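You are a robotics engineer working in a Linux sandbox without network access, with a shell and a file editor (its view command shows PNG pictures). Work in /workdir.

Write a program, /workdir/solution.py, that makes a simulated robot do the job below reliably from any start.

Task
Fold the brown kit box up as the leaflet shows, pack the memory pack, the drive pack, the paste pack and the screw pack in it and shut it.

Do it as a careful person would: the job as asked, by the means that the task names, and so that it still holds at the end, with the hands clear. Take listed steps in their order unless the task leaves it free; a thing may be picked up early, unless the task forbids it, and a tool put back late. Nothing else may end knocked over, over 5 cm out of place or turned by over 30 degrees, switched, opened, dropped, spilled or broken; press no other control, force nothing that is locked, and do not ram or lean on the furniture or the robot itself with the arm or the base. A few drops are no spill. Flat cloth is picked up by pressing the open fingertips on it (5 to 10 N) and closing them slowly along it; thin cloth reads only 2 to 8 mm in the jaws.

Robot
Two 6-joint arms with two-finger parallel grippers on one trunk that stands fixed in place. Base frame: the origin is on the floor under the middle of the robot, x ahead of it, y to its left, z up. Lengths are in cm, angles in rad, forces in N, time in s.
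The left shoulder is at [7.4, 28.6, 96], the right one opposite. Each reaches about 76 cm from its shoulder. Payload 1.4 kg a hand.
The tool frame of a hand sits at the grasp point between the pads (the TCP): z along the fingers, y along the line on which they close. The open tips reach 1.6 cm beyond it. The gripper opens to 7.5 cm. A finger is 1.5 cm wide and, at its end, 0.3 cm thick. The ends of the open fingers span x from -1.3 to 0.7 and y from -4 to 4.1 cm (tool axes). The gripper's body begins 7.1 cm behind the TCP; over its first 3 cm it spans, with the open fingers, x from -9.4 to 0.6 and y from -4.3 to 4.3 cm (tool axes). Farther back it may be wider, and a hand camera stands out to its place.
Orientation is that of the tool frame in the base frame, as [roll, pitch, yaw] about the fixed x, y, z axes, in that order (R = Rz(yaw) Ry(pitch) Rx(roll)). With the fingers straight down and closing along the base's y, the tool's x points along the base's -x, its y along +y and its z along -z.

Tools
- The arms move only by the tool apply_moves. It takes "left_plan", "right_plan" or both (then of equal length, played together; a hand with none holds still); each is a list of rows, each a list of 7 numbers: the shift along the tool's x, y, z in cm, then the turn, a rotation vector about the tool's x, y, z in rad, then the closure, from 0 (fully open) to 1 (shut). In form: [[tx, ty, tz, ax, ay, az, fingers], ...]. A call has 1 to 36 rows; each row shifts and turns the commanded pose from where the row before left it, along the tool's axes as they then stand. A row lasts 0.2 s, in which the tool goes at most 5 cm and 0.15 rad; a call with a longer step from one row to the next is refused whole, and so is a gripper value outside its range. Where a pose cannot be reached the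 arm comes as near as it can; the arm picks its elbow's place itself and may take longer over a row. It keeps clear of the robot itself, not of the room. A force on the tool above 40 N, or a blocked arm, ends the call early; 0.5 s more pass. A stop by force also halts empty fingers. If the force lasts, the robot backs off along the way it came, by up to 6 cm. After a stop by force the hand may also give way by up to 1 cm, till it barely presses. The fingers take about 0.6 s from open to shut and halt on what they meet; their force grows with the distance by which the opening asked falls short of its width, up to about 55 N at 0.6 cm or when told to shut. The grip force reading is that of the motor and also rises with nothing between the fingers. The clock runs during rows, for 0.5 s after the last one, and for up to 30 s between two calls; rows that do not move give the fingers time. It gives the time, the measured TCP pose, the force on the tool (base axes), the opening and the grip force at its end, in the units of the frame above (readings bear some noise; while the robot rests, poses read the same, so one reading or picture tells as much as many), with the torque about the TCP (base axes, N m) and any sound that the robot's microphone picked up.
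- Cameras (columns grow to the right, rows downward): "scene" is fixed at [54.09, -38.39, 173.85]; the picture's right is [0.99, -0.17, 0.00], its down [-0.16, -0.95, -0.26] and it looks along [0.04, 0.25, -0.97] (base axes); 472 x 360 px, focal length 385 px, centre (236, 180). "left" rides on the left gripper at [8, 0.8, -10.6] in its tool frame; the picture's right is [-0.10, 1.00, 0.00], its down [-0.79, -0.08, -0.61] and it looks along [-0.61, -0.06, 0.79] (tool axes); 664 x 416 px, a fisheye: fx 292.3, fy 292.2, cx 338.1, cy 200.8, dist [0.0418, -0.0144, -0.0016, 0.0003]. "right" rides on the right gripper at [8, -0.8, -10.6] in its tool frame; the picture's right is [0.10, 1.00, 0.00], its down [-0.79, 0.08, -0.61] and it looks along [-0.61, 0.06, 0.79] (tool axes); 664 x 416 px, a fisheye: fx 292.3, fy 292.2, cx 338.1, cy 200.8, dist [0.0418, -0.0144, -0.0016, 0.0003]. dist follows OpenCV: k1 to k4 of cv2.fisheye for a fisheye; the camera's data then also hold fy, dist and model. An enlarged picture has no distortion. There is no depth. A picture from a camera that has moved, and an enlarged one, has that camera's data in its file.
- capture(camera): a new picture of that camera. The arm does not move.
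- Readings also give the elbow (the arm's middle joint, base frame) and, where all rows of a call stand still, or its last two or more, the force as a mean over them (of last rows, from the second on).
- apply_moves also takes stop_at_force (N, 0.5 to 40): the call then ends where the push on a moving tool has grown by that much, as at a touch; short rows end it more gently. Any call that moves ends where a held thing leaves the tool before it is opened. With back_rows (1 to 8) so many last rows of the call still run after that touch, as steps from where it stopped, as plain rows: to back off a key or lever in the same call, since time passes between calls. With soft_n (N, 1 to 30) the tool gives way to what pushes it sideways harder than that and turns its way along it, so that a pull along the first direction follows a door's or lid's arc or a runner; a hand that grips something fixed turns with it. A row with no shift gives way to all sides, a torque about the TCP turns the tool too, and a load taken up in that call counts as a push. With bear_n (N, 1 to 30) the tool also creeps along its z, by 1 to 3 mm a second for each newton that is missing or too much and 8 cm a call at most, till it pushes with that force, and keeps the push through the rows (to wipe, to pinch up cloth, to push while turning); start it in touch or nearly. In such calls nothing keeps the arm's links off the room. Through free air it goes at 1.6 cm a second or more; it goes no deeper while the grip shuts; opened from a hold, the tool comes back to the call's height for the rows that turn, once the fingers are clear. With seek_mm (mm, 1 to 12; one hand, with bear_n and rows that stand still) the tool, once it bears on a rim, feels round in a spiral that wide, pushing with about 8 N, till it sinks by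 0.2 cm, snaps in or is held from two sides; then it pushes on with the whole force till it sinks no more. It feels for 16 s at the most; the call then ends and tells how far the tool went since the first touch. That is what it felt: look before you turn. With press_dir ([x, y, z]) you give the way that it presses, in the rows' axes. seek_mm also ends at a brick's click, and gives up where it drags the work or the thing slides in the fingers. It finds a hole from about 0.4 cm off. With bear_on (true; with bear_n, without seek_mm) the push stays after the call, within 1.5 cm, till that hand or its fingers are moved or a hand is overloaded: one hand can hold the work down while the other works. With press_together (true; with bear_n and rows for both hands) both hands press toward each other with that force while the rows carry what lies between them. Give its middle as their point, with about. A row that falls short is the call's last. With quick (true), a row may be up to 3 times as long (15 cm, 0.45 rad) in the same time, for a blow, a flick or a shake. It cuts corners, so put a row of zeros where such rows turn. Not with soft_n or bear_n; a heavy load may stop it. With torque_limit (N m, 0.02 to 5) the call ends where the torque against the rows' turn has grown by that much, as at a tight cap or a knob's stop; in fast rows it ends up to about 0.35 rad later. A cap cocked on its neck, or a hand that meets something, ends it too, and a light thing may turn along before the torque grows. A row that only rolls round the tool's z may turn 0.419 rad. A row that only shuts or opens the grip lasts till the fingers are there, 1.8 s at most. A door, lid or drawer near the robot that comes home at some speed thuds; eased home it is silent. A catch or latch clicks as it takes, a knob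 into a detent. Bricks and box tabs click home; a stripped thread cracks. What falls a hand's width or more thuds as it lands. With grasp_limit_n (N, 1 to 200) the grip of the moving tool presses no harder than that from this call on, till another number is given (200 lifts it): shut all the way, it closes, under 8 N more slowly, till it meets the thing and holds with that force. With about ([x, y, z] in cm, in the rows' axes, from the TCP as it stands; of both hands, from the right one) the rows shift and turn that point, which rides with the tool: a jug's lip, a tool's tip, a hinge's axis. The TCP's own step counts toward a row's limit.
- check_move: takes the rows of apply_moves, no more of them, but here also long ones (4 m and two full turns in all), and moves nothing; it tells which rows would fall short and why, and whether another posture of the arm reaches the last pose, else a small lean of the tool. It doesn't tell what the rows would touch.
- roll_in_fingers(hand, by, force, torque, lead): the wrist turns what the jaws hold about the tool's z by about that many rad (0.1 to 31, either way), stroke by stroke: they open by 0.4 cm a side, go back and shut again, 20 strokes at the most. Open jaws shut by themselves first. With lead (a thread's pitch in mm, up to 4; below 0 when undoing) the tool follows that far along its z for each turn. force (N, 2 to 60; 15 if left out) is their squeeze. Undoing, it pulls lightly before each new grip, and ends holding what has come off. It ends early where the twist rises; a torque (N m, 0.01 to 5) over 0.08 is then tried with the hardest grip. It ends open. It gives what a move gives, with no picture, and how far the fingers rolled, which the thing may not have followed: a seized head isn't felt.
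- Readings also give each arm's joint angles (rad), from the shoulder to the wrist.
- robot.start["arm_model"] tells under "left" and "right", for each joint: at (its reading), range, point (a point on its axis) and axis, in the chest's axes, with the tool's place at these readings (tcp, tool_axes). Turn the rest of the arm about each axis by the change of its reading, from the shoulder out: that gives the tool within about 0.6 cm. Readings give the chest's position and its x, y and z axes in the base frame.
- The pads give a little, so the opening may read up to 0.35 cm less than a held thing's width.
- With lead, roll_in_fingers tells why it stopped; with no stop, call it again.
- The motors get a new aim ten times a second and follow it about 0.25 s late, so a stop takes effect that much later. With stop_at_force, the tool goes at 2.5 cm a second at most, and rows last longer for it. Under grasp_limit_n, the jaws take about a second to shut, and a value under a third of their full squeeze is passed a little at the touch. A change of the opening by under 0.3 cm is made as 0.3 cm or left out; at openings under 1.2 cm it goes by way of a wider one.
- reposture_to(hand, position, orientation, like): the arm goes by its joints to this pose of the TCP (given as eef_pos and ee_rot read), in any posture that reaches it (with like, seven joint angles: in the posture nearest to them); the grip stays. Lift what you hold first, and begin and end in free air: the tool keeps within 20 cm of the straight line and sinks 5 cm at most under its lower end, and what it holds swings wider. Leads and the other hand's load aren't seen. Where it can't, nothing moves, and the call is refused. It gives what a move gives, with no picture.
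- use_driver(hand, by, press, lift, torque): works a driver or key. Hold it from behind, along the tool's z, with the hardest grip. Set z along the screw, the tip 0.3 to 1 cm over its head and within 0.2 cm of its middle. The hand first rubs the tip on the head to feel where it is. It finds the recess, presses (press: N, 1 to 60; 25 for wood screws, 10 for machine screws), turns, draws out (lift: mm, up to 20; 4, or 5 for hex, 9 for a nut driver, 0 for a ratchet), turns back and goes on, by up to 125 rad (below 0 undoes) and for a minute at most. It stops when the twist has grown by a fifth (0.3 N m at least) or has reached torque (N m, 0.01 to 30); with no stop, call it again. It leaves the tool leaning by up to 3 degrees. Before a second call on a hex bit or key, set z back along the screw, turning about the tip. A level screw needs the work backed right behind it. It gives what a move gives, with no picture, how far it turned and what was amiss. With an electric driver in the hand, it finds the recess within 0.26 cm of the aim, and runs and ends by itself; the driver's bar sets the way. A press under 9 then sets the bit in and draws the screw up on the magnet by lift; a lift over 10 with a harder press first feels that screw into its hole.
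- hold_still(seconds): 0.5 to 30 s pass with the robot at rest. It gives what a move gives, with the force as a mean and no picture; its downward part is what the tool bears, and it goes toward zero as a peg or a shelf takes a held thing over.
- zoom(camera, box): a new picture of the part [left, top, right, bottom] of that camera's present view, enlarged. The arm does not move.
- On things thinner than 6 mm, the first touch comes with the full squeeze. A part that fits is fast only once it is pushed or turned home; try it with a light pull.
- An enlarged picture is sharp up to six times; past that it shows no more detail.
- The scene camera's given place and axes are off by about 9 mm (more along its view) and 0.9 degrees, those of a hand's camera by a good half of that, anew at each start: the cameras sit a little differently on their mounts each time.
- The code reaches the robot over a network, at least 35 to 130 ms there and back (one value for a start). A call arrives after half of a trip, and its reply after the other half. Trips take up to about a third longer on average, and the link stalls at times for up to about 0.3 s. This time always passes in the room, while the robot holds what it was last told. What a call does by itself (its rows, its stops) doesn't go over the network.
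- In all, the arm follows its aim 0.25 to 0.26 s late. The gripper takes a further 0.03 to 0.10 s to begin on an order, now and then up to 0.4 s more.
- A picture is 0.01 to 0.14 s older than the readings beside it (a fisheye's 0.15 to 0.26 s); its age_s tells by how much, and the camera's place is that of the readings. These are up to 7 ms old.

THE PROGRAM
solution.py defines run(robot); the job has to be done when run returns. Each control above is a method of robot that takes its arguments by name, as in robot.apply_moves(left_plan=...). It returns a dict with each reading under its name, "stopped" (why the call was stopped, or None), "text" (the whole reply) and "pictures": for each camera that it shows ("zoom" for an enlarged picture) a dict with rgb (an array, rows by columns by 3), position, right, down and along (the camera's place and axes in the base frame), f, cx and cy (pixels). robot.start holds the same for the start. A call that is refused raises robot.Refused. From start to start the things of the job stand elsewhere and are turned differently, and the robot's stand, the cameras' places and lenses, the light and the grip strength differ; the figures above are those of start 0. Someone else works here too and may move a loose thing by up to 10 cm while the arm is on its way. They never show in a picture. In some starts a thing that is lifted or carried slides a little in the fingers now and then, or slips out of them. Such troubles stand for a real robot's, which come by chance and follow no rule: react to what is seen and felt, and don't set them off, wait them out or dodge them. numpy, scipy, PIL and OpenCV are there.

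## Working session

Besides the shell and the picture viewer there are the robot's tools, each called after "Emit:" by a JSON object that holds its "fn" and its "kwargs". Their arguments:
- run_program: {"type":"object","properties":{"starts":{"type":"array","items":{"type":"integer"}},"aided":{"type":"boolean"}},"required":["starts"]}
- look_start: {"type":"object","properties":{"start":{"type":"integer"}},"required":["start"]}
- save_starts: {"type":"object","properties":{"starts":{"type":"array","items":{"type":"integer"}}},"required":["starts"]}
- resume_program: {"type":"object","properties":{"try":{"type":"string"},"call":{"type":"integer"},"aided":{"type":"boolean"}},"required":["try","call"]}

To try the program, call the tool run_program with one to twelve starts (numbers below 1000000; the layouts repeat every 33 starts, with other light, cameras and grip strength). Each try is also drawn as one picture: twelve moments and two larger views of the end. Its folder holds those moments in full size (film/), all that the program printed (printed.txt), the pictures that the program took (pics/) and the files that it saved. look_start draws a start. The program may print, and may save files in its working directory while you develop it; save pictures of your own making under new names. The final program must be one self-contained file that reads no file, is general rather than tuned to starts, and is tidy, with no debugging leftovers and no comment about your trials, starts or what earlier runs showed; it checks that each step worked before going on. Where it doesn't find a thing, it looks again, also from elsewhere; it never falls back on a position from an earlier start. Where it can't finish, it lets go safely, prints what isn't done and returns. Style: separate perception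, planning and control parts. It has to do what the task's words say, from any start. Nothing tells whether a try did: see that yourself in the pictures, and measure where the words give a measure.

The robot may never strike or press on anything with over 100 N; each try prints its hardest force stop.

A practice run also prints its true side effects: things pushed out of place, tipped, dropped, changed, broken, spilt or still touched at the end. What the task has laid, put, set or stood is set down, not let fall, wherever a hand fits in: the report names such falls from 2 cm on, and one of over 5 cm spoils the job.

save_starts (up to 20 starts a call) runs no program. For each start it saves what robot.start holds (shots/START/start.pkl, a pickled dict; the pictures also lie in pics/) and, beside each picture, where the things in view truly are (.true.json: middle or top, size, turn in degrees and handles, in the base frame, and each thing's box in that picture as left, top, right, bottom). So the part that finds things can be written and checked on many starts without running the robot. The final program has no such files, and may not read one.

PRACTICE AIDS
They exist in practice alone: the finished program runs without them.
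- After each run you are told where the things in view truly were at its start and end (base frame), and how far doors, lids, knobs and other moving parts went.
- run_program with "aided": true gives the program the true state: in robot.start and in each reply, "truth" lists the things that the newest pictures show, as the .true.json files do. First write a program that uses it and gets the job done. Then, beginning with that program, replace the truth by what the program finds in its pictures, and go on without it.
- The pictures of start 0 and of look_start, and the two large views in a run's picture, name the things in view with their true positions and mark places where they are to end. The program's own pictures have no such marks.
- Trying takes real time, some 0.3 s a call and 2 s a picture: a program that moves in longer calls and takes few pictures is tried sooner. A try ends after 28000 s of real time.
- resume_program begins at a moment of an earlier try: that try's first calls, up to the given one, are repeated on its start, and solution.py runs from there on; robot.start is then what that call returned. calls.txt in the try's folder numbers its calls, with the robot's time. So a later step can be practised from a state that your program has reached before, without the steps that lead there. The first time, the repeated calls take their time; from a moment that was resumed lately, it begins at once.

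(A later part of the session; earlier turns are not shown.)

```bash
cd /workdir; cat src/57_looking.py x/spy.py x/t1.py x/mock.py m.sh lg.sh
```

```text
# ======================================================================== control: looking

class Eyes:
    """Takes the pictures and keeps the room's model up to date."""

    def __init__(self, rig, room):
        self.rig, self.room = rig, room
        self.scene, self.fixes, self.looks, self.alarmed = None, [], 0, False

    def capture(self, *cameras):
        robot = self.rig.robot
        self.rig.read(robot.hold_still(seconds=0.5))
        return [View(robot.capture(camera=camera)["pictures"][camera], self.rig.arms.get(camera)) for camera in cameras]

    def close_up(self, centre, half):
        """An enlarged picture of the scene camera around a point."""
        (column, row), (height, width) = self.scene.project(centre), self.scene.warm.shape
        rows = min(half * self.scene.lens["f"] / norm(centre - self.scene.eye), height / 2)
        size = np.array([rows * width / height, rows])
        middle = np.clip([column, row], size, [width, height] - size)
        view = View(self.rig.robot.zoom(camera="scene", box=[*(middle - size).tolist(), *(middle + size).tolist()])["pictures"]["zoom"])
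        view.pose = self.scene.pose
        return view

    def view(self, points, variant=0):
        """Takes the hands to where they see these points, and their pictures from there."""
        ways = paired_viewpoints(self.rig, self.room, points, variant)
        with suppress(Stuck):
            bring(self.rig, self.room, {side: way for side, way in ways.items() if self.rig[side].load is None})
        return self.capture(*SIDES)

    def find_blank(self):
        """Finds the flat blank and a first measure of the arms' errors; gives the pictures."""
        rig, room = self.rig, self.room
        first = [View(picture, rig.arms.get(name)) for name, picture in rig.robot.start.get("pictures", {}).items()]
        for attempt in range(3):
            for side in SIDES:
                rig.park(room, side)
            views = self.capture("scene")
            if attempt or len(first) < 3:
                first = self.view(pose([32 + 8 * attempt, 10, TABLE])[None, :3, 3] + card_points(FLAT), attempt)
            views += [view for view in first if view.arm]
            box = locate(views, Sighting(pose([40, 10, TABLE]), FLAT), rad(np.arange(0, 360, 5)), 45).box
            fixes = [(view, *fix) for view in views for fix in [resect(view, box, (1.5, 0.05))] if fix]
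            if fixes:
                self.fixes = [fix for fix in fixes if fix[0].arm]
                room.box = adjust(self.fixes, rig, box)
                return views
        raise Stuck("the box was not found")

    def chart(self, views):
        """Finds the packs and their tray, and maps what else stands on the table."""
        room, self.scene = self.room, views[0]
        fix = resect(self.scene, room.box, (0.9, 0.016))
        if fix:
            self.scene.pose = room.box @ fix[0]
        rough = [find_pack(views[:3], name, pose([50, -10, TABLE + TRAY_FLOOR + 0.9]), 45) for name in ("paste", "memory")]
        rough = [T[:3, 3] for T in rough if T is not None]
        if not rough:
            raise Stuck("the packs were not found")
        close = [self.close_up(np.mean(rough, 0), 19)] + views[1:]
        packs = {name: find_pack(close, name, pose(np.mean(rough, 0)), 19) for name in PACKS}
        room.packs = {name: T for name, T in packs.items() if T is not None}
        room.tray = tray_under(room.packs)
        room.table, room.taken, room.fixed = map_table(views, room.box, room.tray)
        room.take_stock()

    def survey(self):
        """Measures the arms' errors on the flat blank, and maps the table."""
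        rig, room = self.rig, self.room
        views = self.find_blank()
        self.chart(views)
        for side in SIDES:
            rig.park(room, OTHER[side])
            for way in varied_viewpoints(rig[side], room, 8):
                if rig.travel(room, side, way):
                    view, = self.capture(side)
                    fix = resect(view, room.box, (1.5, 0.05))
                    if fix:
                        views.append(view)
                        self.fixes.append((view, *fix))
                        room.box = adjust(self.fixes, rig, room.box)
                        rig.recalibrated()
        self.chart(views)
        return views

    def follow_box(self, *guesses):
        """Looks at the box, from elsewhere too if need be, and takes over its pose and folds."""
        room, views = self.room, []
        room.box, room.angles = guesses[0]
        room.maybe = [guess.angles for guess in guesses[1:]]
        for variant in range(4):
            views += self.view(apply(room.box, card_points(room.angles)), self.looks % 5 * bool(variant) + variant)
            score, found = track(views, guesses)
            trace_look(views, guesses, found, score)
            if score > 0.24:
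                break
        else:
            raise Stuck("the box was lost from sight")
        self.looks += 1
        (room.box, room.angles), room.maybe = found, []

    def box_in_place(self, views):
        """Whether the pictures show the box where it was last seen. The answer is no only once in a row."""
        known = Sighting(self.room.box, self.room.angles)
        found = fit(views, known, (20, 12, 6, 4), 1, 2, CALIBRATED)[0]
        score, count = panel_scores(views, found).sum(1)
        trace_check(views, known, found, score, count)
        self.alarmed = not self.alarmed and (remoteness(found.box, known.box) > 1.2 or score < 0.1 * count - 3)
        return not self.alarmed

    def tray_in_place(self, views):
        seen = find_tray(views, self.room.tray)
        self.alarmed = not self.alarmed and seen is not None and remoteness(seen, self.room.tray) > 1.5
        return not self.alarmed

    def follow_tray(self, guess):
        """Looks for the tray near this pose and for the packs that are not in the box. Tells how far off it stood."""
        room, views = self.room, []
        room.packs.update({name: guess @ inv(room.tray) @ room.packs[name] for name in room.on_tray()})
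        room.tray = guess
        room.take_stock()
        for variant in range(3):
            views += self.view(apply(guess, TRAY_RIM), variant) + [self.close_up(guess[:3, 3], 26)]
            tray = find_tray(views, guess)
            if tray is not None:
                break
        else:
            raise Stuck("the tray was lost from sight")
        riding, room.tray = room.on_tray(), tray
        for name in list(room.packs):
            self.follow_pack(name, tray @ inv(guess) @ room.packs[name] if name in riding else room.packs[name], views)
        room.take_stock()
        trace_packs(views)

    def follow_pack(self, name, guess, views=()):
        """Finds a pack near this pose or anywhere else, and notes whether it is in the box."""
        room, views = self.room, list(views)
        seen = find_pack(views, name, guess, 2.5)
        for variant in range(4):
            if seen is None:
                around = guess if variant < 2 else pose([42, -5 + 15 * (variant - 2), TABLE + 1])
                views += self.view(apply(around, block_points(np.array([14, 14, 1]), 3)), variant)
                views.append(self.close_up(around[:3, 3], 25))
                seen = find_pack(views, name, guess, 14 + 12 * variant)
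        if seen is None:
            raise Stuck(f"the {name} pack was lost from sight")
        room.packs.pop(name, None)
        room.packed.pop(name, None)
        if (np.abs(spot(inv(room.box), seen[:3, 3])[:2]) < [8.5, 5.5]).all():
            room.packed[name] = inv(room.box) @ seen
        else:
            room.packs[name] = seen
            seen[2, 3] = TABLE + PACKS[name][2] / 2 + TRAY_FLOOR * (name in room.on_tray())

import pickle,time
np.set_printoptions(precision=2,suppress=True,linewidth=170)
TRUE_NAME={'front':'front wall','top':'wall top','inner':'inner wall','back':'back wall','lid':'lid','flap':'lid flap','sideL':'left side','sideR':'right side','earL':'left front ear','earR':'right front ear','heelL':'left back ear','heelR':'right back ear','wingL':'left lid wing','wingR':'right lid wing'}
class Spy:
    def __init__(s,robot):
        s.r=robot; s.start=robot.start; s.Refused=robot.Refused; s.truth={}; s.t=0; s.n=0; s.focus=(); s.take(robot.start)
    def take(s,r):
        s.t=r.get('t',s.t); s.last=r
        for t in r.get('truth',[]) or []: s.truth[t['name'].replace('brown kit box ','')]=t
    def __getattr__(s,name):
        def call(**kw):
            try: r=getattr(s.r,name)(**kw)
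            except s.Refused as e: log('  REFUSED',name,str(e)[:100]); raise
            old=s.truth.get('brown kit box'); s.take(r); s.n+=1; new=s.truth.get('brown kit box')
            if old and (norm(np.subtract(old['centre'],new['centre'])[:2])>1 or abs(old['yaw']-new['yaw'])>4): log('  JUMP',s.n,name,[k for k in kw][:2],old['centre'],old['yaw'],'->',new['centre'],new['yaw'])
            if name in('apply_moves','reposture_to','hold_still'):
                odd=[l for l in r['text'].split('\n') if l and not l.startswith(('t:','left_','right_','chest','left joints','right joints','stops so far'))]
                if odd: log('  !!',s.t,str(odd)[:130])
            return r
        return call
    def box(s):
        b=s.truth['brown kit box']; return pose([*b['centre'][:2],74],rz(np.radians(b['yaw'])))
    def angles(s):
        a={n:s.truth[TRUE_NAME[n]]['now'] if TRUE_NAME[n] in s.truth else 0. for n in HINGES}
        seen=[t['name'][14:] for t in s.last.get('truth',[]) or []]
        if 'lid' in seen and 'back wall' not in seen and not s.truth['brown kit box']['tilt']:
            p=spot(inv(s.box()),s.truth['lid']['pivot']); a['back']=np.degrees(np.arctan2(p[2]-.14,p[1]-6.16))
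        return a
    def say(s,*names):
        b=s.truth['brown kit box']
        return f"[{b['centre'][0]},{b['centre'][1]},{b['yaw']:.0f}"+(f" TILT{b['tilt']}" if b['tilt'] else '')+'] '+' '.join(f"{k}={v:.0f}" for k,v in s.angles().items() if abs(v)>1.5 and (not names or k in names))
def scene_at(spy,p,half):
    if not hasattr(scene_at,'c'): scene_at.c=spy.start.get('pictures',{}).get('scene') or spy.capture(camera='scene')['pictures']['scene']
    c=scene_at.c; d=np.asarray(p)-c['position'];z=d@c['along'];u=c['cx']+c['f']*(d@c['right'])/z;v=c['cy']+c['f']*(d@c['down'])/z;h=half*c['f']/z
    return spy.zoom(camera='scene',box=[float(x) for x in(max(0,u-h*1.3),max(0,v-h),min(472,u+h*1.3),min(360,v+h))])
CAL={0: {'left': [0.007, -0.0118, 0.0042, 0.0602, -0.0042, -0.015, 1.7726, 0.3076, -0.4436, -0.207, 0.0277, -0.025, -0.0017, 0.0004, 0.0021], 'right': [-0.0158, -0.0143, 0.007, 0.005, -0.0115, 0.0174, -0.0397, 0.2711, -0.1185, -0.4584, 0.2258, -0.3472, 0.0007, 0.0008, 0.0041]}, 9: {'left': [0.0002, -0.0171, 0.0109, -0.0198, 0.0222, -0.0137, 0.0078, -0.3492, 0.0386, 0.1447, 0.4, 0.1203, -0.0097, -0.0019, -0.0013], 'right': [0.0079, -0.0133, 0.0028, 0.0323, 0.0258, 0.0589, 1.1338, -0.2319, -0.2032, -0.1028, -0.0909, -0.7378, 0.0009, -0.009, -0.0026]}, 20: {'left': [0.0115, -0.0235, 0.0162, 0.057, 0.0467, 0.0521, 1.9381, -0.6013, -0.4282, -0.087, 0.1868, -0.0783, -0.0006, 0.003, 0.0005], 'right': [0.0055, -0.0124, -0.0031, 0.0374, 0.0492, 0.0161, 0.4564, 0.3793, -0.314, -0.8678, 0.1001, 0.8943, -0.0002, -0.0016, 0.0035]}}
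SPY=[None]
def log(*a):
    with open('log.txt','a') as f: print(*a,file=f)
QUIET=["down","home",'hold','near','away','under','rests','touch','load','through','~','over','in','prise','grip','open','roll','drag']
fs=lambda v:','.join('%.1f'%x for x in v)
def xya(T): return np.r_[T[:2,3],np.degrees(heading(T))]
def trace(name,arm):
    s=SPY[0]; B=s.job.room.box[:3,:3].T
    log(('  . ' if name in QUIET else '  ')+f'{name} m {fs(B@arm.miss)} f {fs(B@arm.felt())}',s.say(*getattr(s,'focus',())) if s.truth else '')
def pack_views(views): return [({**v.lens,'rgb':cv2.imencode('.png',v.lens['rgb'])[1]},v.arm and v.arm.side,v.pose,v.arm and pivot(v)) for v in views]
def true_sighting():
    s=SPY[0]; return Sighting(s.gauge@s.box(),s.angles())
def trace_look(views,guesses,found,score):
    s=SPY[0]; t=None
    if s.truth:
        t=true_sighting(); d=xya(inv(t.box)@found.box)
        log(f' look{s.n} {score:.2f} d {fs(d)}',s.say(),'| ERR',' '.join(f'{k}{found.angles[k]-t.angles[k]:+.0f}' for k in HINGES if abs(found.angles[k]-t.angles[k])>3))
    else: log(f' look{s.n} {score:.2f} [{fs(xya(found.box))}]',' '.join(f'{k}={v:.0f}' for k,v in found.angles.items() if abs(v)>2))
    pickle.dump((pack_views(views),[tuple(g) for g in guesses],tuple(found),t and tuple(t)),open(f'look_{s.n:04}.pkl','wb'))
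def trace_check(views,known,found,score,count):
    s=SPY[0]; log(f'  . check{s.n} {score:.0f}/{count:.0f} d {fs(xya(inv(known.box)@found.box))}')
    pickle.dump((pack_views(views),[tuple(known)],tuple(found),s.truth and tuple(true_sighting())),open(f'check_{s.n:04}.pkl','wb'))
def trace_move(target,goal,hands):
    room=SPY[0].job.room
    log('move',fs(xya(target)),'via',fs(xya(goal)),'pinch' if 'grip' in list(hands.values())[0] else 'press',{k[0]:spot(inv(room.box)@v['drag'][0].pose,v['drag'][0].at)[:2].round().tolist() for k,v in hands.items()})
def trace_task(task,p):
    s=SPY[0]; room=s.job.room; s.focus=tuple(task.result)
    if not p: return log('TASK',task.title,'NO PLAN')
    h=p.hold and p.hold[-1]
    log('TASK',task.title,p.side,f'cost {p.cost:.1f} z',fs(room.box[:3,:3].T@list(p.parts.values())[0][0].pose[:3,2]),h and 'hold '+fs([*spot(inv(room.box)@h.pose,h.at)[:2],h.force[2]]),f't={s.t:.0f} real={time.time()-s.t0:.0f}')
def true_pack(name):
    s=SPY[0]; t=s.truth.get(name+' pack'); return t and s.gauge@pose(t['centre'],rz(rad(t['yaw'])))
def pdiff(A,B):
    if A is None or B is None: return '-'
    D=inv(B)@A; return fs([*D[:3,3],np.degrees(wrap(2*heading(D))/2)])
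def trace_packs(views):
    s=SPY[0]; r=s.job.room; t=s.truth.get('goods tray')
    log(f' tray{s.n}',fs(xya(r.tray)),t and (t['centre'],t['yaw']),' | '.join(k[0]+' '+pdiff(T,true_pack(k)) for k,T in r.packs.items()))
    pickle.dump((pack_views(views),r.tray,r.packs),open(f'tray_{s.n:04}.pkl','wb'))
def trace_pack(tag,name,T,guess=None):
    s=SPY[0]; t=true_pack(name); log(f'  {tag}{s.n}',name,'seen-true',pdiff(T,t),'true-guess',pdiff(t,guess),'seen-guess',pdiff(T,guess),'tilt',t is not None and s.truth[name+' pack']['tilt'])
def trace_tray(target,hands):
    r=SPY[0].job.room; log('TRAY',fs(xya(r.tray)),'->',fs(xya(target)),{k[0]:(spot(inv(r.tray)@v['drag'][0].pose,v['drag'][0].at)[:2].round().tolist(),fs(v['drag'][0].pose[:3,2])) for k,v in hands.items()})
def trace_carry(name,c):
    s=SPY[0]; log('CARRY',name,c.side,f'{c.cost:.1f}',c.side and (fs(spot(c.grip.pose,c.grip.at)),fs(c.grip.pose[:3,2])),f't={s.t:.0f} real={time.time()-s.t0:.0f}')
def save_state(tag=None):
    s=SPY[0]; j=s.job; tag=tag or s.n
    scene=j.eyes.scene and (j.eyes.scene.lens,j.eyes.scene.pose)
    pickle.dump((s.n,{k:dict(a.__dict__,goal=tuple(a.goal)) for k,a in j.rig.arms.items()},s.truth,s.gauge,j.room.__dict__,scene,j.tries,(j.rig.heard,j.tray_home)),open(f'state_{tag}.pkl','wb')); log('# state',tag,'call',s.n)
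def begin(robot,run=None,tag=None,assist=True):
    spy=Spy(robot); SPY[0]=spy; spy.t0=time.time(); spy.gauge=np.eye(4); job=spy.job=Job(spy)
    if run:
        spy.n,A,truth,spy.gauge,room,scene,job.tries,h=pickle.load(open(f'/workdir/runs/{run}/state_{tag}.pkl','rb'))
        job.rig.heard,job.tray_home=(h,None) if isinstance(h,str) else h
        for k,d in A.items(): job.rig[k].__dict__.update(d,goal=Way(*d['goal']))
        spy.truth=truth; spy.take(spy.start); job.room.__dict__.update(room); job.eyes.scene=View(scene[0]); job.eyes.scene.pose=scene[1]
    survey,follow,attempt=job.eyes.survey,job.eyes.follow_box,job.attempt
    def survey2():
        views=survey()
        if spy.truth: spy.gauge=job.room.box@inv(spy.box())
        log('survey',len(views),'views; gauge',fs(xya(spy.gauge)),'box',fs(xya(job.room.box)),list(job.room.packs),f'real={time.time()-spy.t0:.0f}')
        pickle.dump(dict(room=job.room.__dict__,errors={k:job.rig[k].errors for k in SIDES},truth=spy.truth,views=pack_views(views)),open('survey.pkl','wb'))
    def follow2(*g):
        try: follow(*g)
        except Stuck:
            if not(assist and spy.truth): raise
            log('  ASSIST lost'); job.room.maybe=[]
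        if assist and spy.truth:
            t=true_sighting(); r=job.room
            if remoteness(t.box,r.box)>1.5: log('  ASSIST pose'); r.box=t.box
            bad={k:v for k,v in t.angles.items() if abs(v-r.angles[k])>8 and k in loose_folds(r.angles)}
            if bad: log('  ASSIST',list(bad)); r.angles={**r.angles,**bad}
    def attempt2(tasks):
        save_state(); attempt(tasks)
    stow=job.stow
    def stow2(name):
        save_state(); stow(name)
    job.stow=stow2
    job.eyes.survey,job.eyes.follow_box,job.attempt=survey2,follow2,attempt2
    return spy,job
def guarded(f):
    import traceback
    try: f()
    except Exception: log(traceback.format_exc()[-900:]); print('failed')
def run(robot):
    spy,job=begin(robot,'064_start9',534)
    def f():
        job.fold(); save_state('folded'); job.pack(); save_state('packed'); job.return_tray(); job.shut(); save_state('shut')
    guarded(f)
from f1 import *
import sol,os,traceback
class Mock:
    class Refused(Exception): pass
    def __init__(s,n):
        st=pickle.load(open(f'/workdir/shots/{n}/start.pkl','rb'))
        s.q={k:np.array(st[k+'_joint angles'])[[0,1,3,4,5,6]] for k in SIDES}; s.T={k:forward(k,s.q[k]) for k in SIDES}; s.w={k:7.5 for k in SIDES}; s.t=0; s.hold=0; s.start=s.reply(); s.calls=0
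    def reply(s,text=''):
        r={'t':s.t,'text':text,'stopped':None}
        for k in SIDES: r.update({k+'_joint angles':np.insert(s.q[k],2,0),k+'_grip_width':max(s.w[k],s.hold if s.w[k]<1 else 0),k+'_finger_force':0})
        return r
    def apply_moves(s,**kw):
        s.calls+=1
        for k in SIDES:
            for row in kw.get(k+'_plan',[]):
                s.T[k]=s.T[k]@pose(row[:3],turn(row[3:6])); s.w[k]=OPEN*(1-row[6]); s.t+=.2
                assert norm(np.array(row[:3]))<=5 and norm(np.array(row[3:6]))<=.15
            s.q[k]=inverse(k,s.T[k])[0]
        return s.reply('heard: click, click')
    def reposture_to(s,hand,position,orientation,like):
        s.T[hand]=pose(position,Rotation.from_euler('xyz',orientation).as_matrix()); s.q[hand]=inverse(hand,s.T[hand])[0]; return s.reply()
    def hold_still(s,seconds): s.t+=seconds; return s.reply()
def make(n):
    os.makedirs(f'/workdir/tmp/mock/{n}',exist_ok=True); os.chdir(f'/workdir/tmp/mock/{n}'); open('log.txt','w')
    m=Mock(n); spy=Spy(m); SPY[0]=spy; spy.t0=time.time(); job=spy.job=Job(spy); job.room.__dict__.update(get_room(n).__dict__); e=job.eyes
    e.capture=lambda *c:[]; rng=np.random.default_rng(n)
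    def track(views,guesses):
        g=guesses[0]; moved=len(guesses)>1 and remoteness(g.box,guesses[1].box)>.1
        return .4,g._replace(box=g.box@pose([*rng.normal(0,.4,2),0],rz(rng.normal(0,.02))) if moved else g.box)
    sol.track=track; sol.trace_look=lambda *a:None; e.box_in_place=lambda side:True; e.close_up=lambda *a:None; sol.find_tray=lambda v,g:g; sol.find_pack=lambda v,n,g,w:g.copy(); sol.holds=lambda a,n:True; sol.trace_packs=lambda v:None
    return m,job
def one(n):
    m,job=make(n); t=time.time(); out=''
    try:
        for k in SIDES: job.rig.park(job.room,k)
        if os.environ.get('PACK'):
            r=job.room; r.angles=dict(WALLED,wingL=94,wingR=94,flap=64,back=30); r.box=find_station(job.rig,r,rating(job.rig,shut_step(r)),LID_STATION,2.6)[1]
        else: job.fold()
        job.pack(); job.return_tray()
        if not os.environ.get('PACK'): job.shut()
    except Exception as e: out=traceback.format_exc()[-500:] if not isinstance(e,Stuck) else 'STUCK '+str(e)+' after '+[l for l in open('log.txt') if l[:4] in('TASK','move','CARR','TRAY')][-1]
    L=open('log.txt').read()
    return f"{n:2} t {m.t:.0f} T{L.count('TASK')} M{L.count('move ')} NP{L.count('NO PLAN')} NT{L.count('NOT THROUGH')} cpu {time.time()-t:.0f} {out}"+' '.join(' '.join(l.split()[:4])[5:] for l in L.split('\n') if l[:4] in('CARR','TRAY'))*bool(os.environ.get('PACK'))
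if __name__=='__main__':
    with Pool(2) as pool:
        for o in pool.imap(one,[int(a) for a in sys.argv[1:]] or range(33)): print(o,flush=True)
#!/bin/bash
# build solution.py (and tmp/sol.py for offline import) from src/* plus extra dev files
cd /workdir; cat src/*.py "$@" > solution.py; cp solution.py tmp/sol.py; python3 -c "import sys;sys.path.insert(0,'tmp');import sol"
#!/bin/bash
# lg.sh RUN [from-pattern]: short log
grep -v -E '^  \. |^# state' /workdir/runs/$1*/log.txt | cut -c1-${W:-210}
```

```bash
cd /workdir; cat src/45_strokes.py
```

```text
# ======================================================================== planning: strokes on the box

Strokes = namedtuple("Strokes", "cost parts")
Strokes.__doc__ = "Many ways to do a step at once: their costs, and named lists of stops in the box frame."
Plan = namedtuple("Plan", "cost side parts hold pressed tip", defaults=(None, None, None))

CREASE_MOMENT, WORN_MOMENT = 1.2, 0.85
# Past this angle a side's ears meet the front and back walls, and each degree more takes this moment.
EARS_MEET, EARS_MOMENT = 134, 3.2
WALL_MIDDLE = 0.34
REACH = {"side": 4.78, "wing": 3.89, "flap": 3.9, "front": 10.15, "lid": 15.19}
SPAN = {"side": 11.7, "wing": 10.0, "flap": 16.4, "front": 18.3, "lid": 17.5}
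PLACES = {"side": (0, -2, 2, -4, 4), "wing": (0,), "flap": (0, -3, 3, -5, 5), "front": (0, -1.8, 1.8),
          "lid": (0, -3, 3)}
TURNS = np.array([(90, 0, roll) for roll in range(0, 360, 15)] + list(
    itertools.product((80, 68, 56, 45, 35), range(0, 360, 30), range(0, 360, 30))))


def finger_rings(finger):
    """Corners of three sections through the shut fingers (0) or through one of the open ones (-1, 1)."""
    def across(thick):
        return finger * np.array([OPEN / 2, OPEN / 2 + thick]) if finger else (-thick, thick)

    return [[[x, y, z] for y in across(np.interp(z, BLADE_Z, BLADE_THICK))
             for x in (0.42, np.interp(z, BLADE_Z, BLADE_BACK))] for z in (TIP, 0.3, -1.0)]


FINGER_RINGS = np.array([finger_rings(finger) for finger in (0, 1, -1)])
FINGER_EDGES = np.array([[x, s * np.interp(z, BLADE_Z, BLADE_THICK), z] for z in np.arange(TIP, -3.6, -0.25)
                         for x in (0.42, np.interp(z, BLADE_Z, BLADE_BACK)) for s in (-1, 1)])


def kind(name):
    return name.rstrip("LR")


def overfold(rest):
    """How far a crease has to be bent to spring back to this angle."""
    return float(np.interp(rest, [0, 7, 25, 46, 92, 99], [10, 25, 53, 83, 163, 180]))


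def section(x, z):
    return np.stack(np.broadcast_arrays(x, 0.0, z), -1)


class Stick:
    """The shut fingers, or one open finger's pad, at many turns and places along a crease, seen along it."""

    def __init__(self, frame, places):
        turned = pointing(*TURNS.T)
        along, finger, turn_index = (a.ravel() for a in np.meshgrid(places, (0, 1, -1), range(len(turned))))
        self.frames = frame @ pose(np.outer(along, [0, 1, 0]))
        self.R = frame[:3, :3].T @ turned[turn_index]
        self.cost = 0.05 * np.abs(along) + 1 + turned[turn_index, 2, 2]
        self.width, self.corners = OPEN * np.abs(finger), FINGER_RINGS[finger, 0]
        self.friction = np.where(finger, 0.6, 0.35)
        rings = np.einsum("cij,crkj->crki", self.R, FINGER_RINGS[finger])
        rise = rings[:, 1:].reshape(len(along), -1, 3) - rotate(self.R, self.foremost([-1, 0, -0.3]))[:, None]
        self.ramp = np.arctan2(rise[..., 0], rise[..., 2]).min(1)
        pad = finger[:, None] * self.R[:, :, 1]
        self.keep((finger == 0) | ((pad[:, 0] > 0) & (np.abs(pad[:, 1]) < 0.52) & (pad[:, 2] < 0.02)))

    def keep(self, chosen):
        for name, value in vars(self).items():
            setattr(self, name, value[chosen])

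    def foremost(self, direction):
        reach = self.corners @ (np.asarray(direction, float) @ self.R)[..., None]
        return self.corners[np.arange(len(reach)), reach[..., 0].argmax(1)]

    def against(self, reach, moment, angle, depth):
        """Pushes on a flap at this angle, with the tip `depth` past its edge."""
        a = rad(angle)
        out, ahead = section(np.cos(a), np.sin(a)), section(-np.sin(a), np.cos(a))
        on_edge = a + self.ramp < np.pi / 2
        slope = np.where(on_edge, np.pi / 2 - self.ramp, a)
        place = CARD / 2 * (UP - ahead) + reach * out - depth[:, None] * section(np.cos(slope), np.sin(slope))
        push = moment / np.where(on_edge, reach, reach - depth)
        along = push / np.tan(np.clip(a + self.ramp + self.friction, 0.2, np.pi / 2))
        at = self.foremost(ahead - 0.3 * out if angle > 90 else [-1, 0, -0.3])
        return placed(self.frames, touch(self.R, at, place, self.width, np.outer(push, ahead) - np.outer(along, out)))


def hinge_frame(angles, name):
    """A crease's frame on the underside of the card."""
    return frames(angles)[PANELS[name].parent] @ pose(-CARD / 2 * UP) @ crease(name)


def astride(frame, places, tilts=(0, -10, 10, -20, 20, -30, 30)):
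    """Makes stops for jaws that close across a crease; they lean in toward it, and tilt along it."""
    along, face, tilt = np.array(list(itertools.product(places, (1, -1), rad(tilts)))).T
    upright = rx(tilt) @ rz(face * np.pi / 2) @ rx(np.pi)
    moved = frame @ pose(np.outer(along, [0, 1, 0]))

    def stop(x, z, lean=0.0, push=(0, 0), width=OPEN, finger=1, out=0.0):
        at = np.c_[-0.4 * np.sign(upright[:, 2, 0].round(3)), finger * face * (width / 2 + out), TIP + 0 * face]
        return placed(moved, touch(ry(-rad(lean)) @ upright, at, [x, 0, z], width, section(*push)))

    return 0.05 * np.abs(along) + (tilt / 0.4) ** 2, stop


def prise_strokes(name, angles, goal):
    """A finger stands on the table, bears with its pad on a flat panel's edge and takes it up by friction."""
    reach = REACH[kind(name)]
    lift = CREASE_MOMENT * SPAN[kind(name)] / reach
    grip = 2 + 1.8 * lift
    cost, stop = astride(hinge_frame(angles, name), PLACES[kind(name)])

    def arc(angle, force=1.0, out=0.0):
        c, s = np.cos(rad(angle)), np.sin(rad(angle))
        push = force * np.array([-grip * c - lift * s, lift * c - grip * s])
        return stop(reach * c + out, reach * s, np.interp(angle, [4.5, 25, 50], [-4.5, 15, 32]), push)

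    return Strokes(cost, {
        "near": [stop(reach + 1, 1.3, -4.5), stop(reach + 0.9, 0.3, -4.5)],
        "touch": [stop(reach + 0.9, 0, -4.5, (0, -4))],
        "load": [stop(reach, 0, -4.5, (-grip - 0.8, -2.5)), stop(reach, 0, -4.5, (-grip, -1))],
        "prise": [arc(a) for a in (4, *np.linspace(10, goal, 4))],
        "away": [arc(goal, 0), stop(reach + 1, reach * np.sin(rad(goal)))]})


def sweep_strokes(name, angles, goal, scoop):
    """The shut fingers get behind a panel's raised edge and sweep it round its crease.

    To scoop, they wait like a ramp under the panel, which the other hand then presses down on them.
    """
    start = 20 if scoop else angles[name]
    reach, moment = REACH[kind(name)], (WORN_MOMENT if angles[name] > 4 else CREASE_MOMENT) * SPAN[kind(name)]
    stick = Stick(hinge_frame(angles, name), PLACES[kind(name)])
    stick.keep(stick.ramp > (0.5 if scoop else -0.15 - rad(start) / 2))
    edge = spot(stick.frames, [reach * np.cos(rad(start)), 0, reach * np.sin(rad(start))])[:, 2]
    depth = np.clip(edge - 0.4, 0.3, 0.7 + 0.12 * reach)

    def back(way, by, up=0.0):
        return shifted(unloaded(way), rotate(stick.frames, [by, 0, 0]) + up * UP)

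    first = stick.against(reach, moment, start, depth)
    sweep = np.linspace(start, goal, int((goal - start) / 15) + 2)
    if kind(name) == "side" and goal > EARS_MEET:
        sweep = np.r_[sweep[sweep < EARS_MEET - 5], EARS_MEET, goal]
    moments = moment + (kind(name) == "side") * EARS_MOMENT * np.maximum(0, sweep - EARS_MEET)
    arc = [stick.against(reach, m, a, np.minimum(depth, np.interp(a, [100, 130], [3, 0.9]))) for a, m in zip(sweep, moments)]
    clear = np.ones(len(depth), bool)
    for way, a in zip(arc, rad(sweep)):
        idle = spot(inv(stick.frames) @ way.pose, way.at * [1, -1, 1])
        beyond = idle @ section(np.cos(a), np.sin(a))
        clear &= (way.width == 0) | (idle[:, 2] > 0.5) & (
            (idle @ section(-np.sin(a), np.cos(a)) > 0.6) | (beyond > reach + 0.5) | (beyond < 0))
    if scoop:
        parts = {"under": [back(first, 4, 1), back(first, 0)], "over": arc}
    else:
        parts = {"near": [back(first, 1.1, 3), back(first, 1.1)], "over": arc}
    if goal > 120:
        parts["away"] = [unloaded(arc[-2]), back(arc[-1], 0.5, reach)]
    else:
        parts["away"] = [back(arc[-1], 0.8 * reach), back(arc[-1], 0.8 * reach + 1, 3)]
    return Strokes(np.where(clear, stick.cost + 0.15 * norm(first.force), np.inf), parts)


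def ear_strokes(name, angles, goal):
    """The shut fingers swing an ear round its upright crease; they touch it low, or else the side would give way."""
    F = frames({**angles, PANELS[name].parent: 93, name: 0})[PANELS[name].parent] @ crease(name)
    up = np.sign(F[2, 1])
    length = 6.06 if kind(name) == "ear" else 5.46
    turned = np.tile(pointing(*TURNS[TURNS[:, 0] > 40].T), (3, 1, 1))
    follows = np.repeat([0, 0.4, 0.8], len(turned) // 3)
    rows, heights = np.arange(len(turned)), {}

    def stop(angle, off=0.0, force=0.0, lift=0.0):
        swung = F @ pose(R=ry(-rad(angle)))
        R = rz(-up * follows * rad(angle)) @ turned
        edges = apply(pose([length - 1.3, -up * 1.3, 0], swung[:3, :3].T @ R), FINGER_EDGES - [0, 0, TIP])
        on_ear = (edges[..., 0] < length + 0.1) & (edges[..., 1] * up < 2.2)
        first = np.where(on_ear, edges[..., 2], -9).argmax(1)
        heights[angle] = edges[rows, first, 1] * up + 2.45
        place = apply(swung, edges[rows, first] * [1, 1, 0] - [0, 0, CARD / 2 + off]) + lift * UP
        return touch(R, FINGER_EDGES[first], place, 0, force * swung[:3, 2])

    rest = angles[name]
    back = np.linspace(goal, max(70, rest), 4)
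    parts = {"near": [stop(rest, 1, lift=4.5), stop(rest, 1)],
             "over": [stop(a, force=1.3) for a in np.linspace(rest, goal, int((goal - rest) / 22) + 2)],
             "away": [stop(a) for a in back[1:]] + [stop(back[-1], 0.7), stop(back[-1], 0.7, lift=4.5)]}
    leverage = np.array([height * np.cos(rad(angle)) for angle, height in heights.items()])
    return Strokes(1 + turned[:, 2, 2] + leverage.max(0).clip(0) - 0.3 * leverage.min(0), parts)


def tuck_strokes(angles):
    """One finger pushes the inner wall up, over and down, while the other comes to back the front wall."""
    cost, stop = astride(hinge_frame(angles, "front"), (0, -1.5, 1.5))
    rest, bent, upright = rad(angles["front"]), rad(angles["top"] + angles["inner"]), rad(90)

    def push(front, over, force):
        a = front + over
        off = CARD / 2 + 0.3 * np.sin(over / 2)
        x, z = 5.0 * np.cos(front) + 3.6 * np.cos(a), CARD / 2 + 5.0 * np.sin(front) + 3.6 * np.sin(a)
        return stop(x + off * np.sin(a), z - off * np.cos(a), -15, force * np.array([-np.sin(a), np.cos(a)]), 6.0, -1, 0.25)

    def squeeze(x, z, lean, force):
        return stop(x, z, lean, (0, -force), (0.15 - x) / np.cos(rad(lean)), -1)

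    x, z = 5 * np.cos(rest) + 5.5 * np.cos(rest + bent), 5 * np.sin(rest) + 5.5 * np.sin(rest + bent)
    first = stop(x + 1.3, z - 1.8, -15, width=6.0, finger=-1, out=0.25)
    return Strokes(cost, {
        "near": [shifted(first, 3.5 * UP), first],
        "over": [push(a, bent, 2) for a in rad(np.array([70, 90])) if a > rest + 0.2]
        + [push(upright, a, 4.5) for a in rad(np.array([25, 50, 70])) if a > bent] + [squeeze(-4.0, 5.2, -15, 4)],
        "down": [squeeze(-4.0, 4.1, -13, 5), squeeze(-3.7, 2.9, -10, 5.5), squeeze(-3.3, 1.7, -6, 5.5),
                 squeeze(-2.9, CARD, 0, 7)],
        "home": [squeeze(-1.6, CARD, 0, 7)] + [stop(-WALL_MIDDLE, CARD, 0, (0, -7), width, 0)
                                               for width in ([0] * 4 + [1.15] * 10) * 2],
        "away": [stop(-WALL_MIDDLE, z, width=3.0, finger=0) for z in (0.5, 0.5, 0.5, 6.5)]})


def seat_strokes(angles):
    """The fingertips press on the top of the front wall till its tabs click."""
    cost, stop = astride(hinge_frame(angles, "front"), (0, -2, 2))

    def top(z, force=0):
        return stop(-0.5, z, 0, (0, -force), 0.35, 0)

    return Strokes(cost, {"near": [top(6.8), top(5.5)], "home": [top(5.15, 5), top(5.15, 13), top(5.15, 13)],
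                          "away": [top(5.15), top(6.8)]})


def wall_grips(angles, walls, tilts, height=2.8):
    """Costs and stops of grips from above on standing walls, given with the places along each."""
    costs, grips = [], []
    for name, places in walls.items():
        cost, stop = astride(hinge_frame(angles, name), places, tilts)
        x = -WALL_MIDDLE if name == "front" else 4.2 * np.cos(rad(angles[name]))
        costs.append(cost)
        grips.append(stop(x, height, angles[name] - 90, width=2.6, finger=0))
    grips = Way(*(np.concatenate(part) for part in zip(*grips)))
    clear = card_margin(grips, standing(angles)) > 0.3
    return np.concatenate(costs)[clear], picked(grips, clear)


def backing_out(way, by):
    return shifted(way, -by * way.pose[..., :3, 2])


def tilt_strokes(angles, goal):
    """The jaws take a side wall and roll the box toward its back, so that the table folds the back wall up."""
    cost, grips = wall_grips(angles, dict.fromkeys(("sideL", "sideR"), (-2, 0, 2)), np.arange(-45, 46, 10), 2.2)
    to, back = CREASES["back"]
    rolled = [placed(to @ pose(R=ry(rad(a))) @ back, grips._replace(width=0 * cost)) for a in np.linspace(0, goal, 7)]
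    pressed = [way._replace(force=way.force - force * UP) for way, force in zip(rolled, (0, 0, 0, 1, 3, 5, 6))]
    clear = card_margin(grips, standing({**angles, "back": goal})) > 0.3
    return Strokes(np.where(clear, 1 + 0.1 * cost, np.inf), {
        "near": [backing_out(grips, 4.5), grips], "grip": rolled[:1], "roll": pressed, "drag": rolled[::-1],
        "open": [grips], "away": [backing_out(grips, 4.5)]})


def shut_strokes(angles):
    """One finger takes the back wall upright and brings the lid down; the other bends the flap in behind the front wall."""
    cost, stop = astride(pose(R=rz(np.pi / 2)), (0, -2, 2, -4, 4))

    def way(angle):
        return np.array([np.cos(rad(angle)), np.sin(rad(angle))])

    def corner(back, lid):
        return [6.16, CARD / 2] + 4.79 * way(back) + 11.29 * way(back + lid)

    def on_lid(back, lid, force, width, lean=0.0, off=0.0):
        slope = max(back + lid, 90)
        tip = corner(back, lid) - np.interp(slope, [90, 130], [1.4, 2.3]) * way(slope) + (CARD / 2 + off) * way(slope - 90)
        return stop(*tip, lean, force * way(back + lid + 90), width)

    def on_flap(lid, flap, down, off, press):
        behind = corner(88, lid) - 3.0 * way(88 + lid) + (CARD / 2 + off) * way(lid - 2)
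        ahead = corner(88, lid) + down * way(88 + lid + flap) + CARD / 2 * way(lid + flap - 2)
        x, z = behind - ahead
        force = press * way(178 + lid) + 0.22 * (flap - rest + 14) / down * way(178 + lid + flap)
        return stop(*ahead, np.degrees(np.arctan2(z, x)), force, np.hypot(x, z), -1)

    back, lid, rest = angles["back"], angles["lid"], min(angles["flap"], 90)
    first = on_lid(back, lid, 0, OPEN, off=1.0)
    rise = zip(np.linspace(back, 90, 4), np.linspace(lid, max(lid, 32), 4))
    return Strokes(cost, {
        "near": [shifted(first, 7 * UP), first],
        "over": [on_lid(b, l, 0.8, 7.0) for b, l in rise] + [on_lid(90, 50, 1, 6.5), on_lid(90, 60, 1.2, 6.3)]
        + [on_flap(l, f, 3.1, 0.4, 0) for l, f in zip((63, 64, 65, 66), np.linspace(rest, 104, 4))]
        + [on_flap(l, 104, down, 0, 1.5) for l, down in ((69, 2.9), (73, 2.4), (78, 1.9))] + [on_lid(90, 78, 2, 4.5, 22)],
        "in": [on_lid(90, 80, 2.5, 5.2, 15), on_lid(90, 85, 3, 5.2, 12)],
        "home": [on_lid(90, 90, 4, 5.2, 12), on_lid(90, 91, 7, 5.2, 12)],
        "away": [on_lid(90, 90, 0, 5.2, 12), on_lid(90, 90, 0, 5.2, 12, off=4)]})


# ======================================================================== planning: which hand does what

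HOLD_SPOTS = {"floor": list(itertools.product((-6, -3, 0, 3, 6), (-3.5, 0, 3.5), [CARD])),
              "lid": list(itertools.product((-7, -3.5, 0, 3.5, 7), (13.5, 16, 19), [CARD])),
              "top": [(-8.4, -5.85, 5.1), (8.4, -5.85, 5.1)]}


def fingertip(R):
    """The corner of the shut fingers' end that comes down first."""
    return np.array([0.4, 0.25, TIP]) * np.where([True, True, False], -np.tanh(8 * R[..., 2, :]), 1)


def thinned(order, count):
    """The first few of a ranking, and ever fewer of the rest."""
    return order[np.unique(np.geomspace(1, len(order), count).round().astype(int)) - 1] if len(order) > count else order


def reachable(side, poses):
    q, stretch = inverse(side, poses)
    return np.minimum(joint_slack(q) + 0.03, stretch) > 0


def tipped(angles):
    """Pressing the raised lid flat tips the floor up; its weight opens the crease a little."""
    return {**angles, "tipped": 1, "lid": angles["lid"] - 4}


class Holds:
    """The ways in which the shut fingers can press a panel on the table while the card takes these shapes."""

    def __init__(self, room, panel, shapes):
        self.room, self.panel = room, panel
        self.spots = np.array(HOLD_SPOTS[panel])
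        R = np.tile(pointing(*TURNS[TURNS[:, 0] > 40].T), (len(self.spots), 1, 1))
        which = np.repeat(np.arange(len(self.spots)), len(R) // len(self.spots))
        ways = touch(R, fingertip(R), self.spots[which], 0, -UP)
        level, card = self.spots[0, 2], np.vstack([standing(shape) for shape in shapes])
        card = cKDTree(card[card[:, 2] > level + 0.25])
        free = card.query(apply(ways.pose, on_hand(HAND_BALLS, 0)), distance_upper_bound=5)[0] - HAND_BALLS[:, 4]
        clear = (free.min(1) > 0.4) & (apply(ways.pose, on_hand(HAND_CORNERS, 0))[..., 2].min(1) > level + 0.3)
        self.all, self.all_spots = picked(ways, clear), which[clear]

    def presses(self, ways):
        """How hard a hold at each spot has to press to keep the blank from sliding, turning or tipping."""
        if self.panel == "top":
            return np.full(len(self.spots), 10.0)
        points, forces = spot(ways.pose, ways.at), ways.force
        twist = np.cross(points - self.spots[:, None], forces)[..., 2]
        need = (np.hypot(norm(forces[:, :2]), twist / 10) / 0.45 + np.maximum(forces[:, 2], 0.8 * forces[:, 2])).max(1)
        for axis, sign in itertools.product((0, 1), (1, -1)):
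            edge = (sign * PANELS[self.panel].outline[:, axis]).min()
            tipping = (forces[:, 2] * (sign * points[:, axis] - edge) - sign * forces[:, axis] * points[:, 2]).max()
            need = np.maximum(need, 1.3 * (tipping - 8) / (sign * self.spots[:, axis] - edge))
        return np.maximum(need, 8 if forces.any() else 4)

    def within_reach(self, arm, box):
        """Makes a function that gives this arm's best holds, with their costs, beside the other arm's strokes."""
        found = np.flatnonzero(reachable(arm.side, box @ self.all.pose))
        ways = placed(box, picked(self.all, found))
        ease = slack(arm, ways._replace(force=8 * ways.force))
        cost = 1 + ways.pose[:, 2, 2] + 4 * np.maximum(0, 0.3 - ease)
        best = thinned(np.flatnonzero(ease > 0.07)[np.argsort(cost[ease > 0.07])], 900)
        ways, cost, spots = picked(ways, best), cost[best], self.all_spots[found[best]]
        q = arm.joints_for(ways.pose)
        most, own = np.minimum(22, 0.2 / np.abs(lead(arm.side, q, ways)).max(1)), balls(arm, q, ways.width)

        def beside(rival, strokes):
            press = self.presses(strokes)[spots]
            able = np.flatnonzero(press < most)
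            distance = apart(own[able], rival, KEY_BALLS)
            total = cost[able] + press[able] / 10 + 0.3 * np.maximum(0, 3 - distance)
            return [(total[k], picked(ways, able[k])._replace(force=-press[able[k]] * UP))
                    for k in np.flatnonzero(distance > 0.5)[np.argsort(total[distance > 0.5])][:3]]

        return beside

    def safe(self, arm, hold, rival):
        return (slack(arm, hold) > 0.07 and self.room.margin(arm, arm.joints_for(hold.pose), 0.0) > 1
                and apart(stop_balls(arm, hold), rival).min() > 0)

    def pressing(self, box, hold):
        """The stops on which the hand comes down on the panel."""
        level = spot(inv(box) @ hold.pose, hold.at)
        moved = frames(self.room.angles)["lid" if self.panel == "lid" else "floor"]
        raised = rotate(box, spot(moved, level - CARD / 2 * UP) - level)
        return [shifted(unloaded(hold), raised + 2.5 * UP), shifted(unloaded(hold), raised), unloaded(hold), hold]


class Step:
    """A step's strokes, and the ways in which the other hand could hold the blank down meanwhile."""

    def __init__(self, room, strokes, moving, swing, held="floor", tip_first=False):
        self.room = room
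        self.pressed = tipped(room.angles) if held == "lid" else room.angles
        self.names = [name for name, part in strokes.parts.items() for _ in part]
        ways = stacked([way for part in strokes.parts.values() for way in part])
        clear = apply(ways.pose, on_hand(HAND_CORNERS, ways.width))[..., 2].min((1, 2)) > 0.3
        clear &= np.isfinite(strokes.cost)
        self.ways, self.cost = picked(ways, clear), strokes.cost[clear]
        self.keys = np.linspace(0, len(self.names) - 1, 4).round().astype(int)
        self.still, self.checked = standing(self.pressed, skip=family(moving)), {}
        self.holds = held and Holds(room, held, [{**self.pressed, **change} for change in [{}, *swing]])
        self.tips = tip_first and Holds(room, "lid", [tipped(room.angles)])

    def fits(self, i):
        if i not in self.checked:
            self.checked[i] = card_margin(picked(self.ways, i), self.still).min() > 0.25
        return self.checked[i]

    def workers(self, arm, box):
        """Numbers and costs of some strokes that this arm can do."""
        found = np.flatnonzero(reachable(arm.side, box @ self.ways.pose[:, self.keys]).all(1))
        least = slack(arm, placed(box, picked(self.ways, np.ix_(found, self.keys)))).min(1)
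        cost = self.cost[found] + 6 * np.maximum(0, 0.25 - least)
        best = thinned(np.flatnonzero(least > 0.07)[np.argsort(cost[least > 0.07])], 60)
        good = slack(arm, placed(box, picked(self.ways, found[best]))).min(1) > 0.07
        return list(zip(found[best[good]], cost[best[good]]))

    def options(self, arm, helper, box):
        """Costs of this arm's strokes, each with the holds that suit it best."""
        strokes = self.workers(arm, box)
        if not (self.holds and strokes):
            return [(cost, arm, i, None) for i, cost in strokes]
        beside = self.holds.within_reach(helper, box)
        return [(cost + more, arm, i, hold) for i, cost in strokes for more, hold in beside(
            stop_balls(arm, placed(box, picked(self.ways, (i, self.keys))))[:, 1], picked(self.ways, i))]

    def tipping(self, helper, box, rival):
        """The stops on which the helper tips the floor up while the other hand comes under it."""
        for _, hold in self.tips.within_reach(helper, box)(rival, unloaded(picked(self.ways, 0))):
            if self.tips.safe(helper, hold, rival):
                return self.tips.pressing(box, hold)
        return None

    def plan(self, rig, box):
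        """The best way to do the step with the box at this pose, or None."""
        options = [option for side in SIDES for option in self.options(rig[side], rig[OTHER[side]], box)]
        for cost, arm, i, hold in sorted(options, key=lambda option: option[0]):
            own, helper = placed(box, picked(self.ways, i)), rig[OTHER[arm.side]]
            if not self.fits(i) or self.room.margin(arm, arm.joints_for(own.pose), own.width).min() < 0.6:
                continue
            rival = stop_balls(arm, own)
            if hold and not self.holds.safe(helper, hold, rival):
                continue
            tip = self.tips and self.tipping(helper, box, rival[:2])
            if tip is None:
                continue
            parts = {name: [] for name in self.names}
            for k, name in enumerate(self.names):
                parts[name].append(picked(own, k))
            return Plan(cost, arm.side, parts, hold and self.holds.pressing(box, hold), self.pressed, tip)
        return None


def prise_step(room, name, goal):
    return Step(room, prise_strokes(name, room.angles, goal), name, [{name: goal}])


def sweep_step(room, name, goal):
    held = "lid" if PANELS[name].parent == "lid" else "floor"
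    angles = tipped(room.angles) if held == "lid" else room.angles
    scoop = name != "lid" and angles[name] < 12
    swing = [{name: a} for a in np.linspace(angles[name], goal, 4)]
    return Step(room, sweep_strokes(name, angles, goal, scoop), name, swing, held, scoop and held == "floor")


def ear_step(room, name, goal):
    return Step(room, ear_strokes(name, room.angles, goal), name, [{name: a} for a in (45, 90, 130, goal)])


def tuck_step(room):
    swing = [{"front": 90, "top": min(a, 90), "inner": max(0, a - 90)} for a in (0, 45, 90, 135)]
    return Step(room, tuck_strokes(room.angles), "front", swing)


def seat_step(room):
    return Step(room, seat_strokes(room.angles), "front", [], None)


def tilt_step(room, goal):
    return Step(room, tilt_strokes(room.angles, goal), "floor", [], None)


def shut_step(room):
    return Step(room, shut_strokes(room.angles), "back", [{"back": 90, "lid": a} for a in (25, 40, 52, 63)], "top")
```

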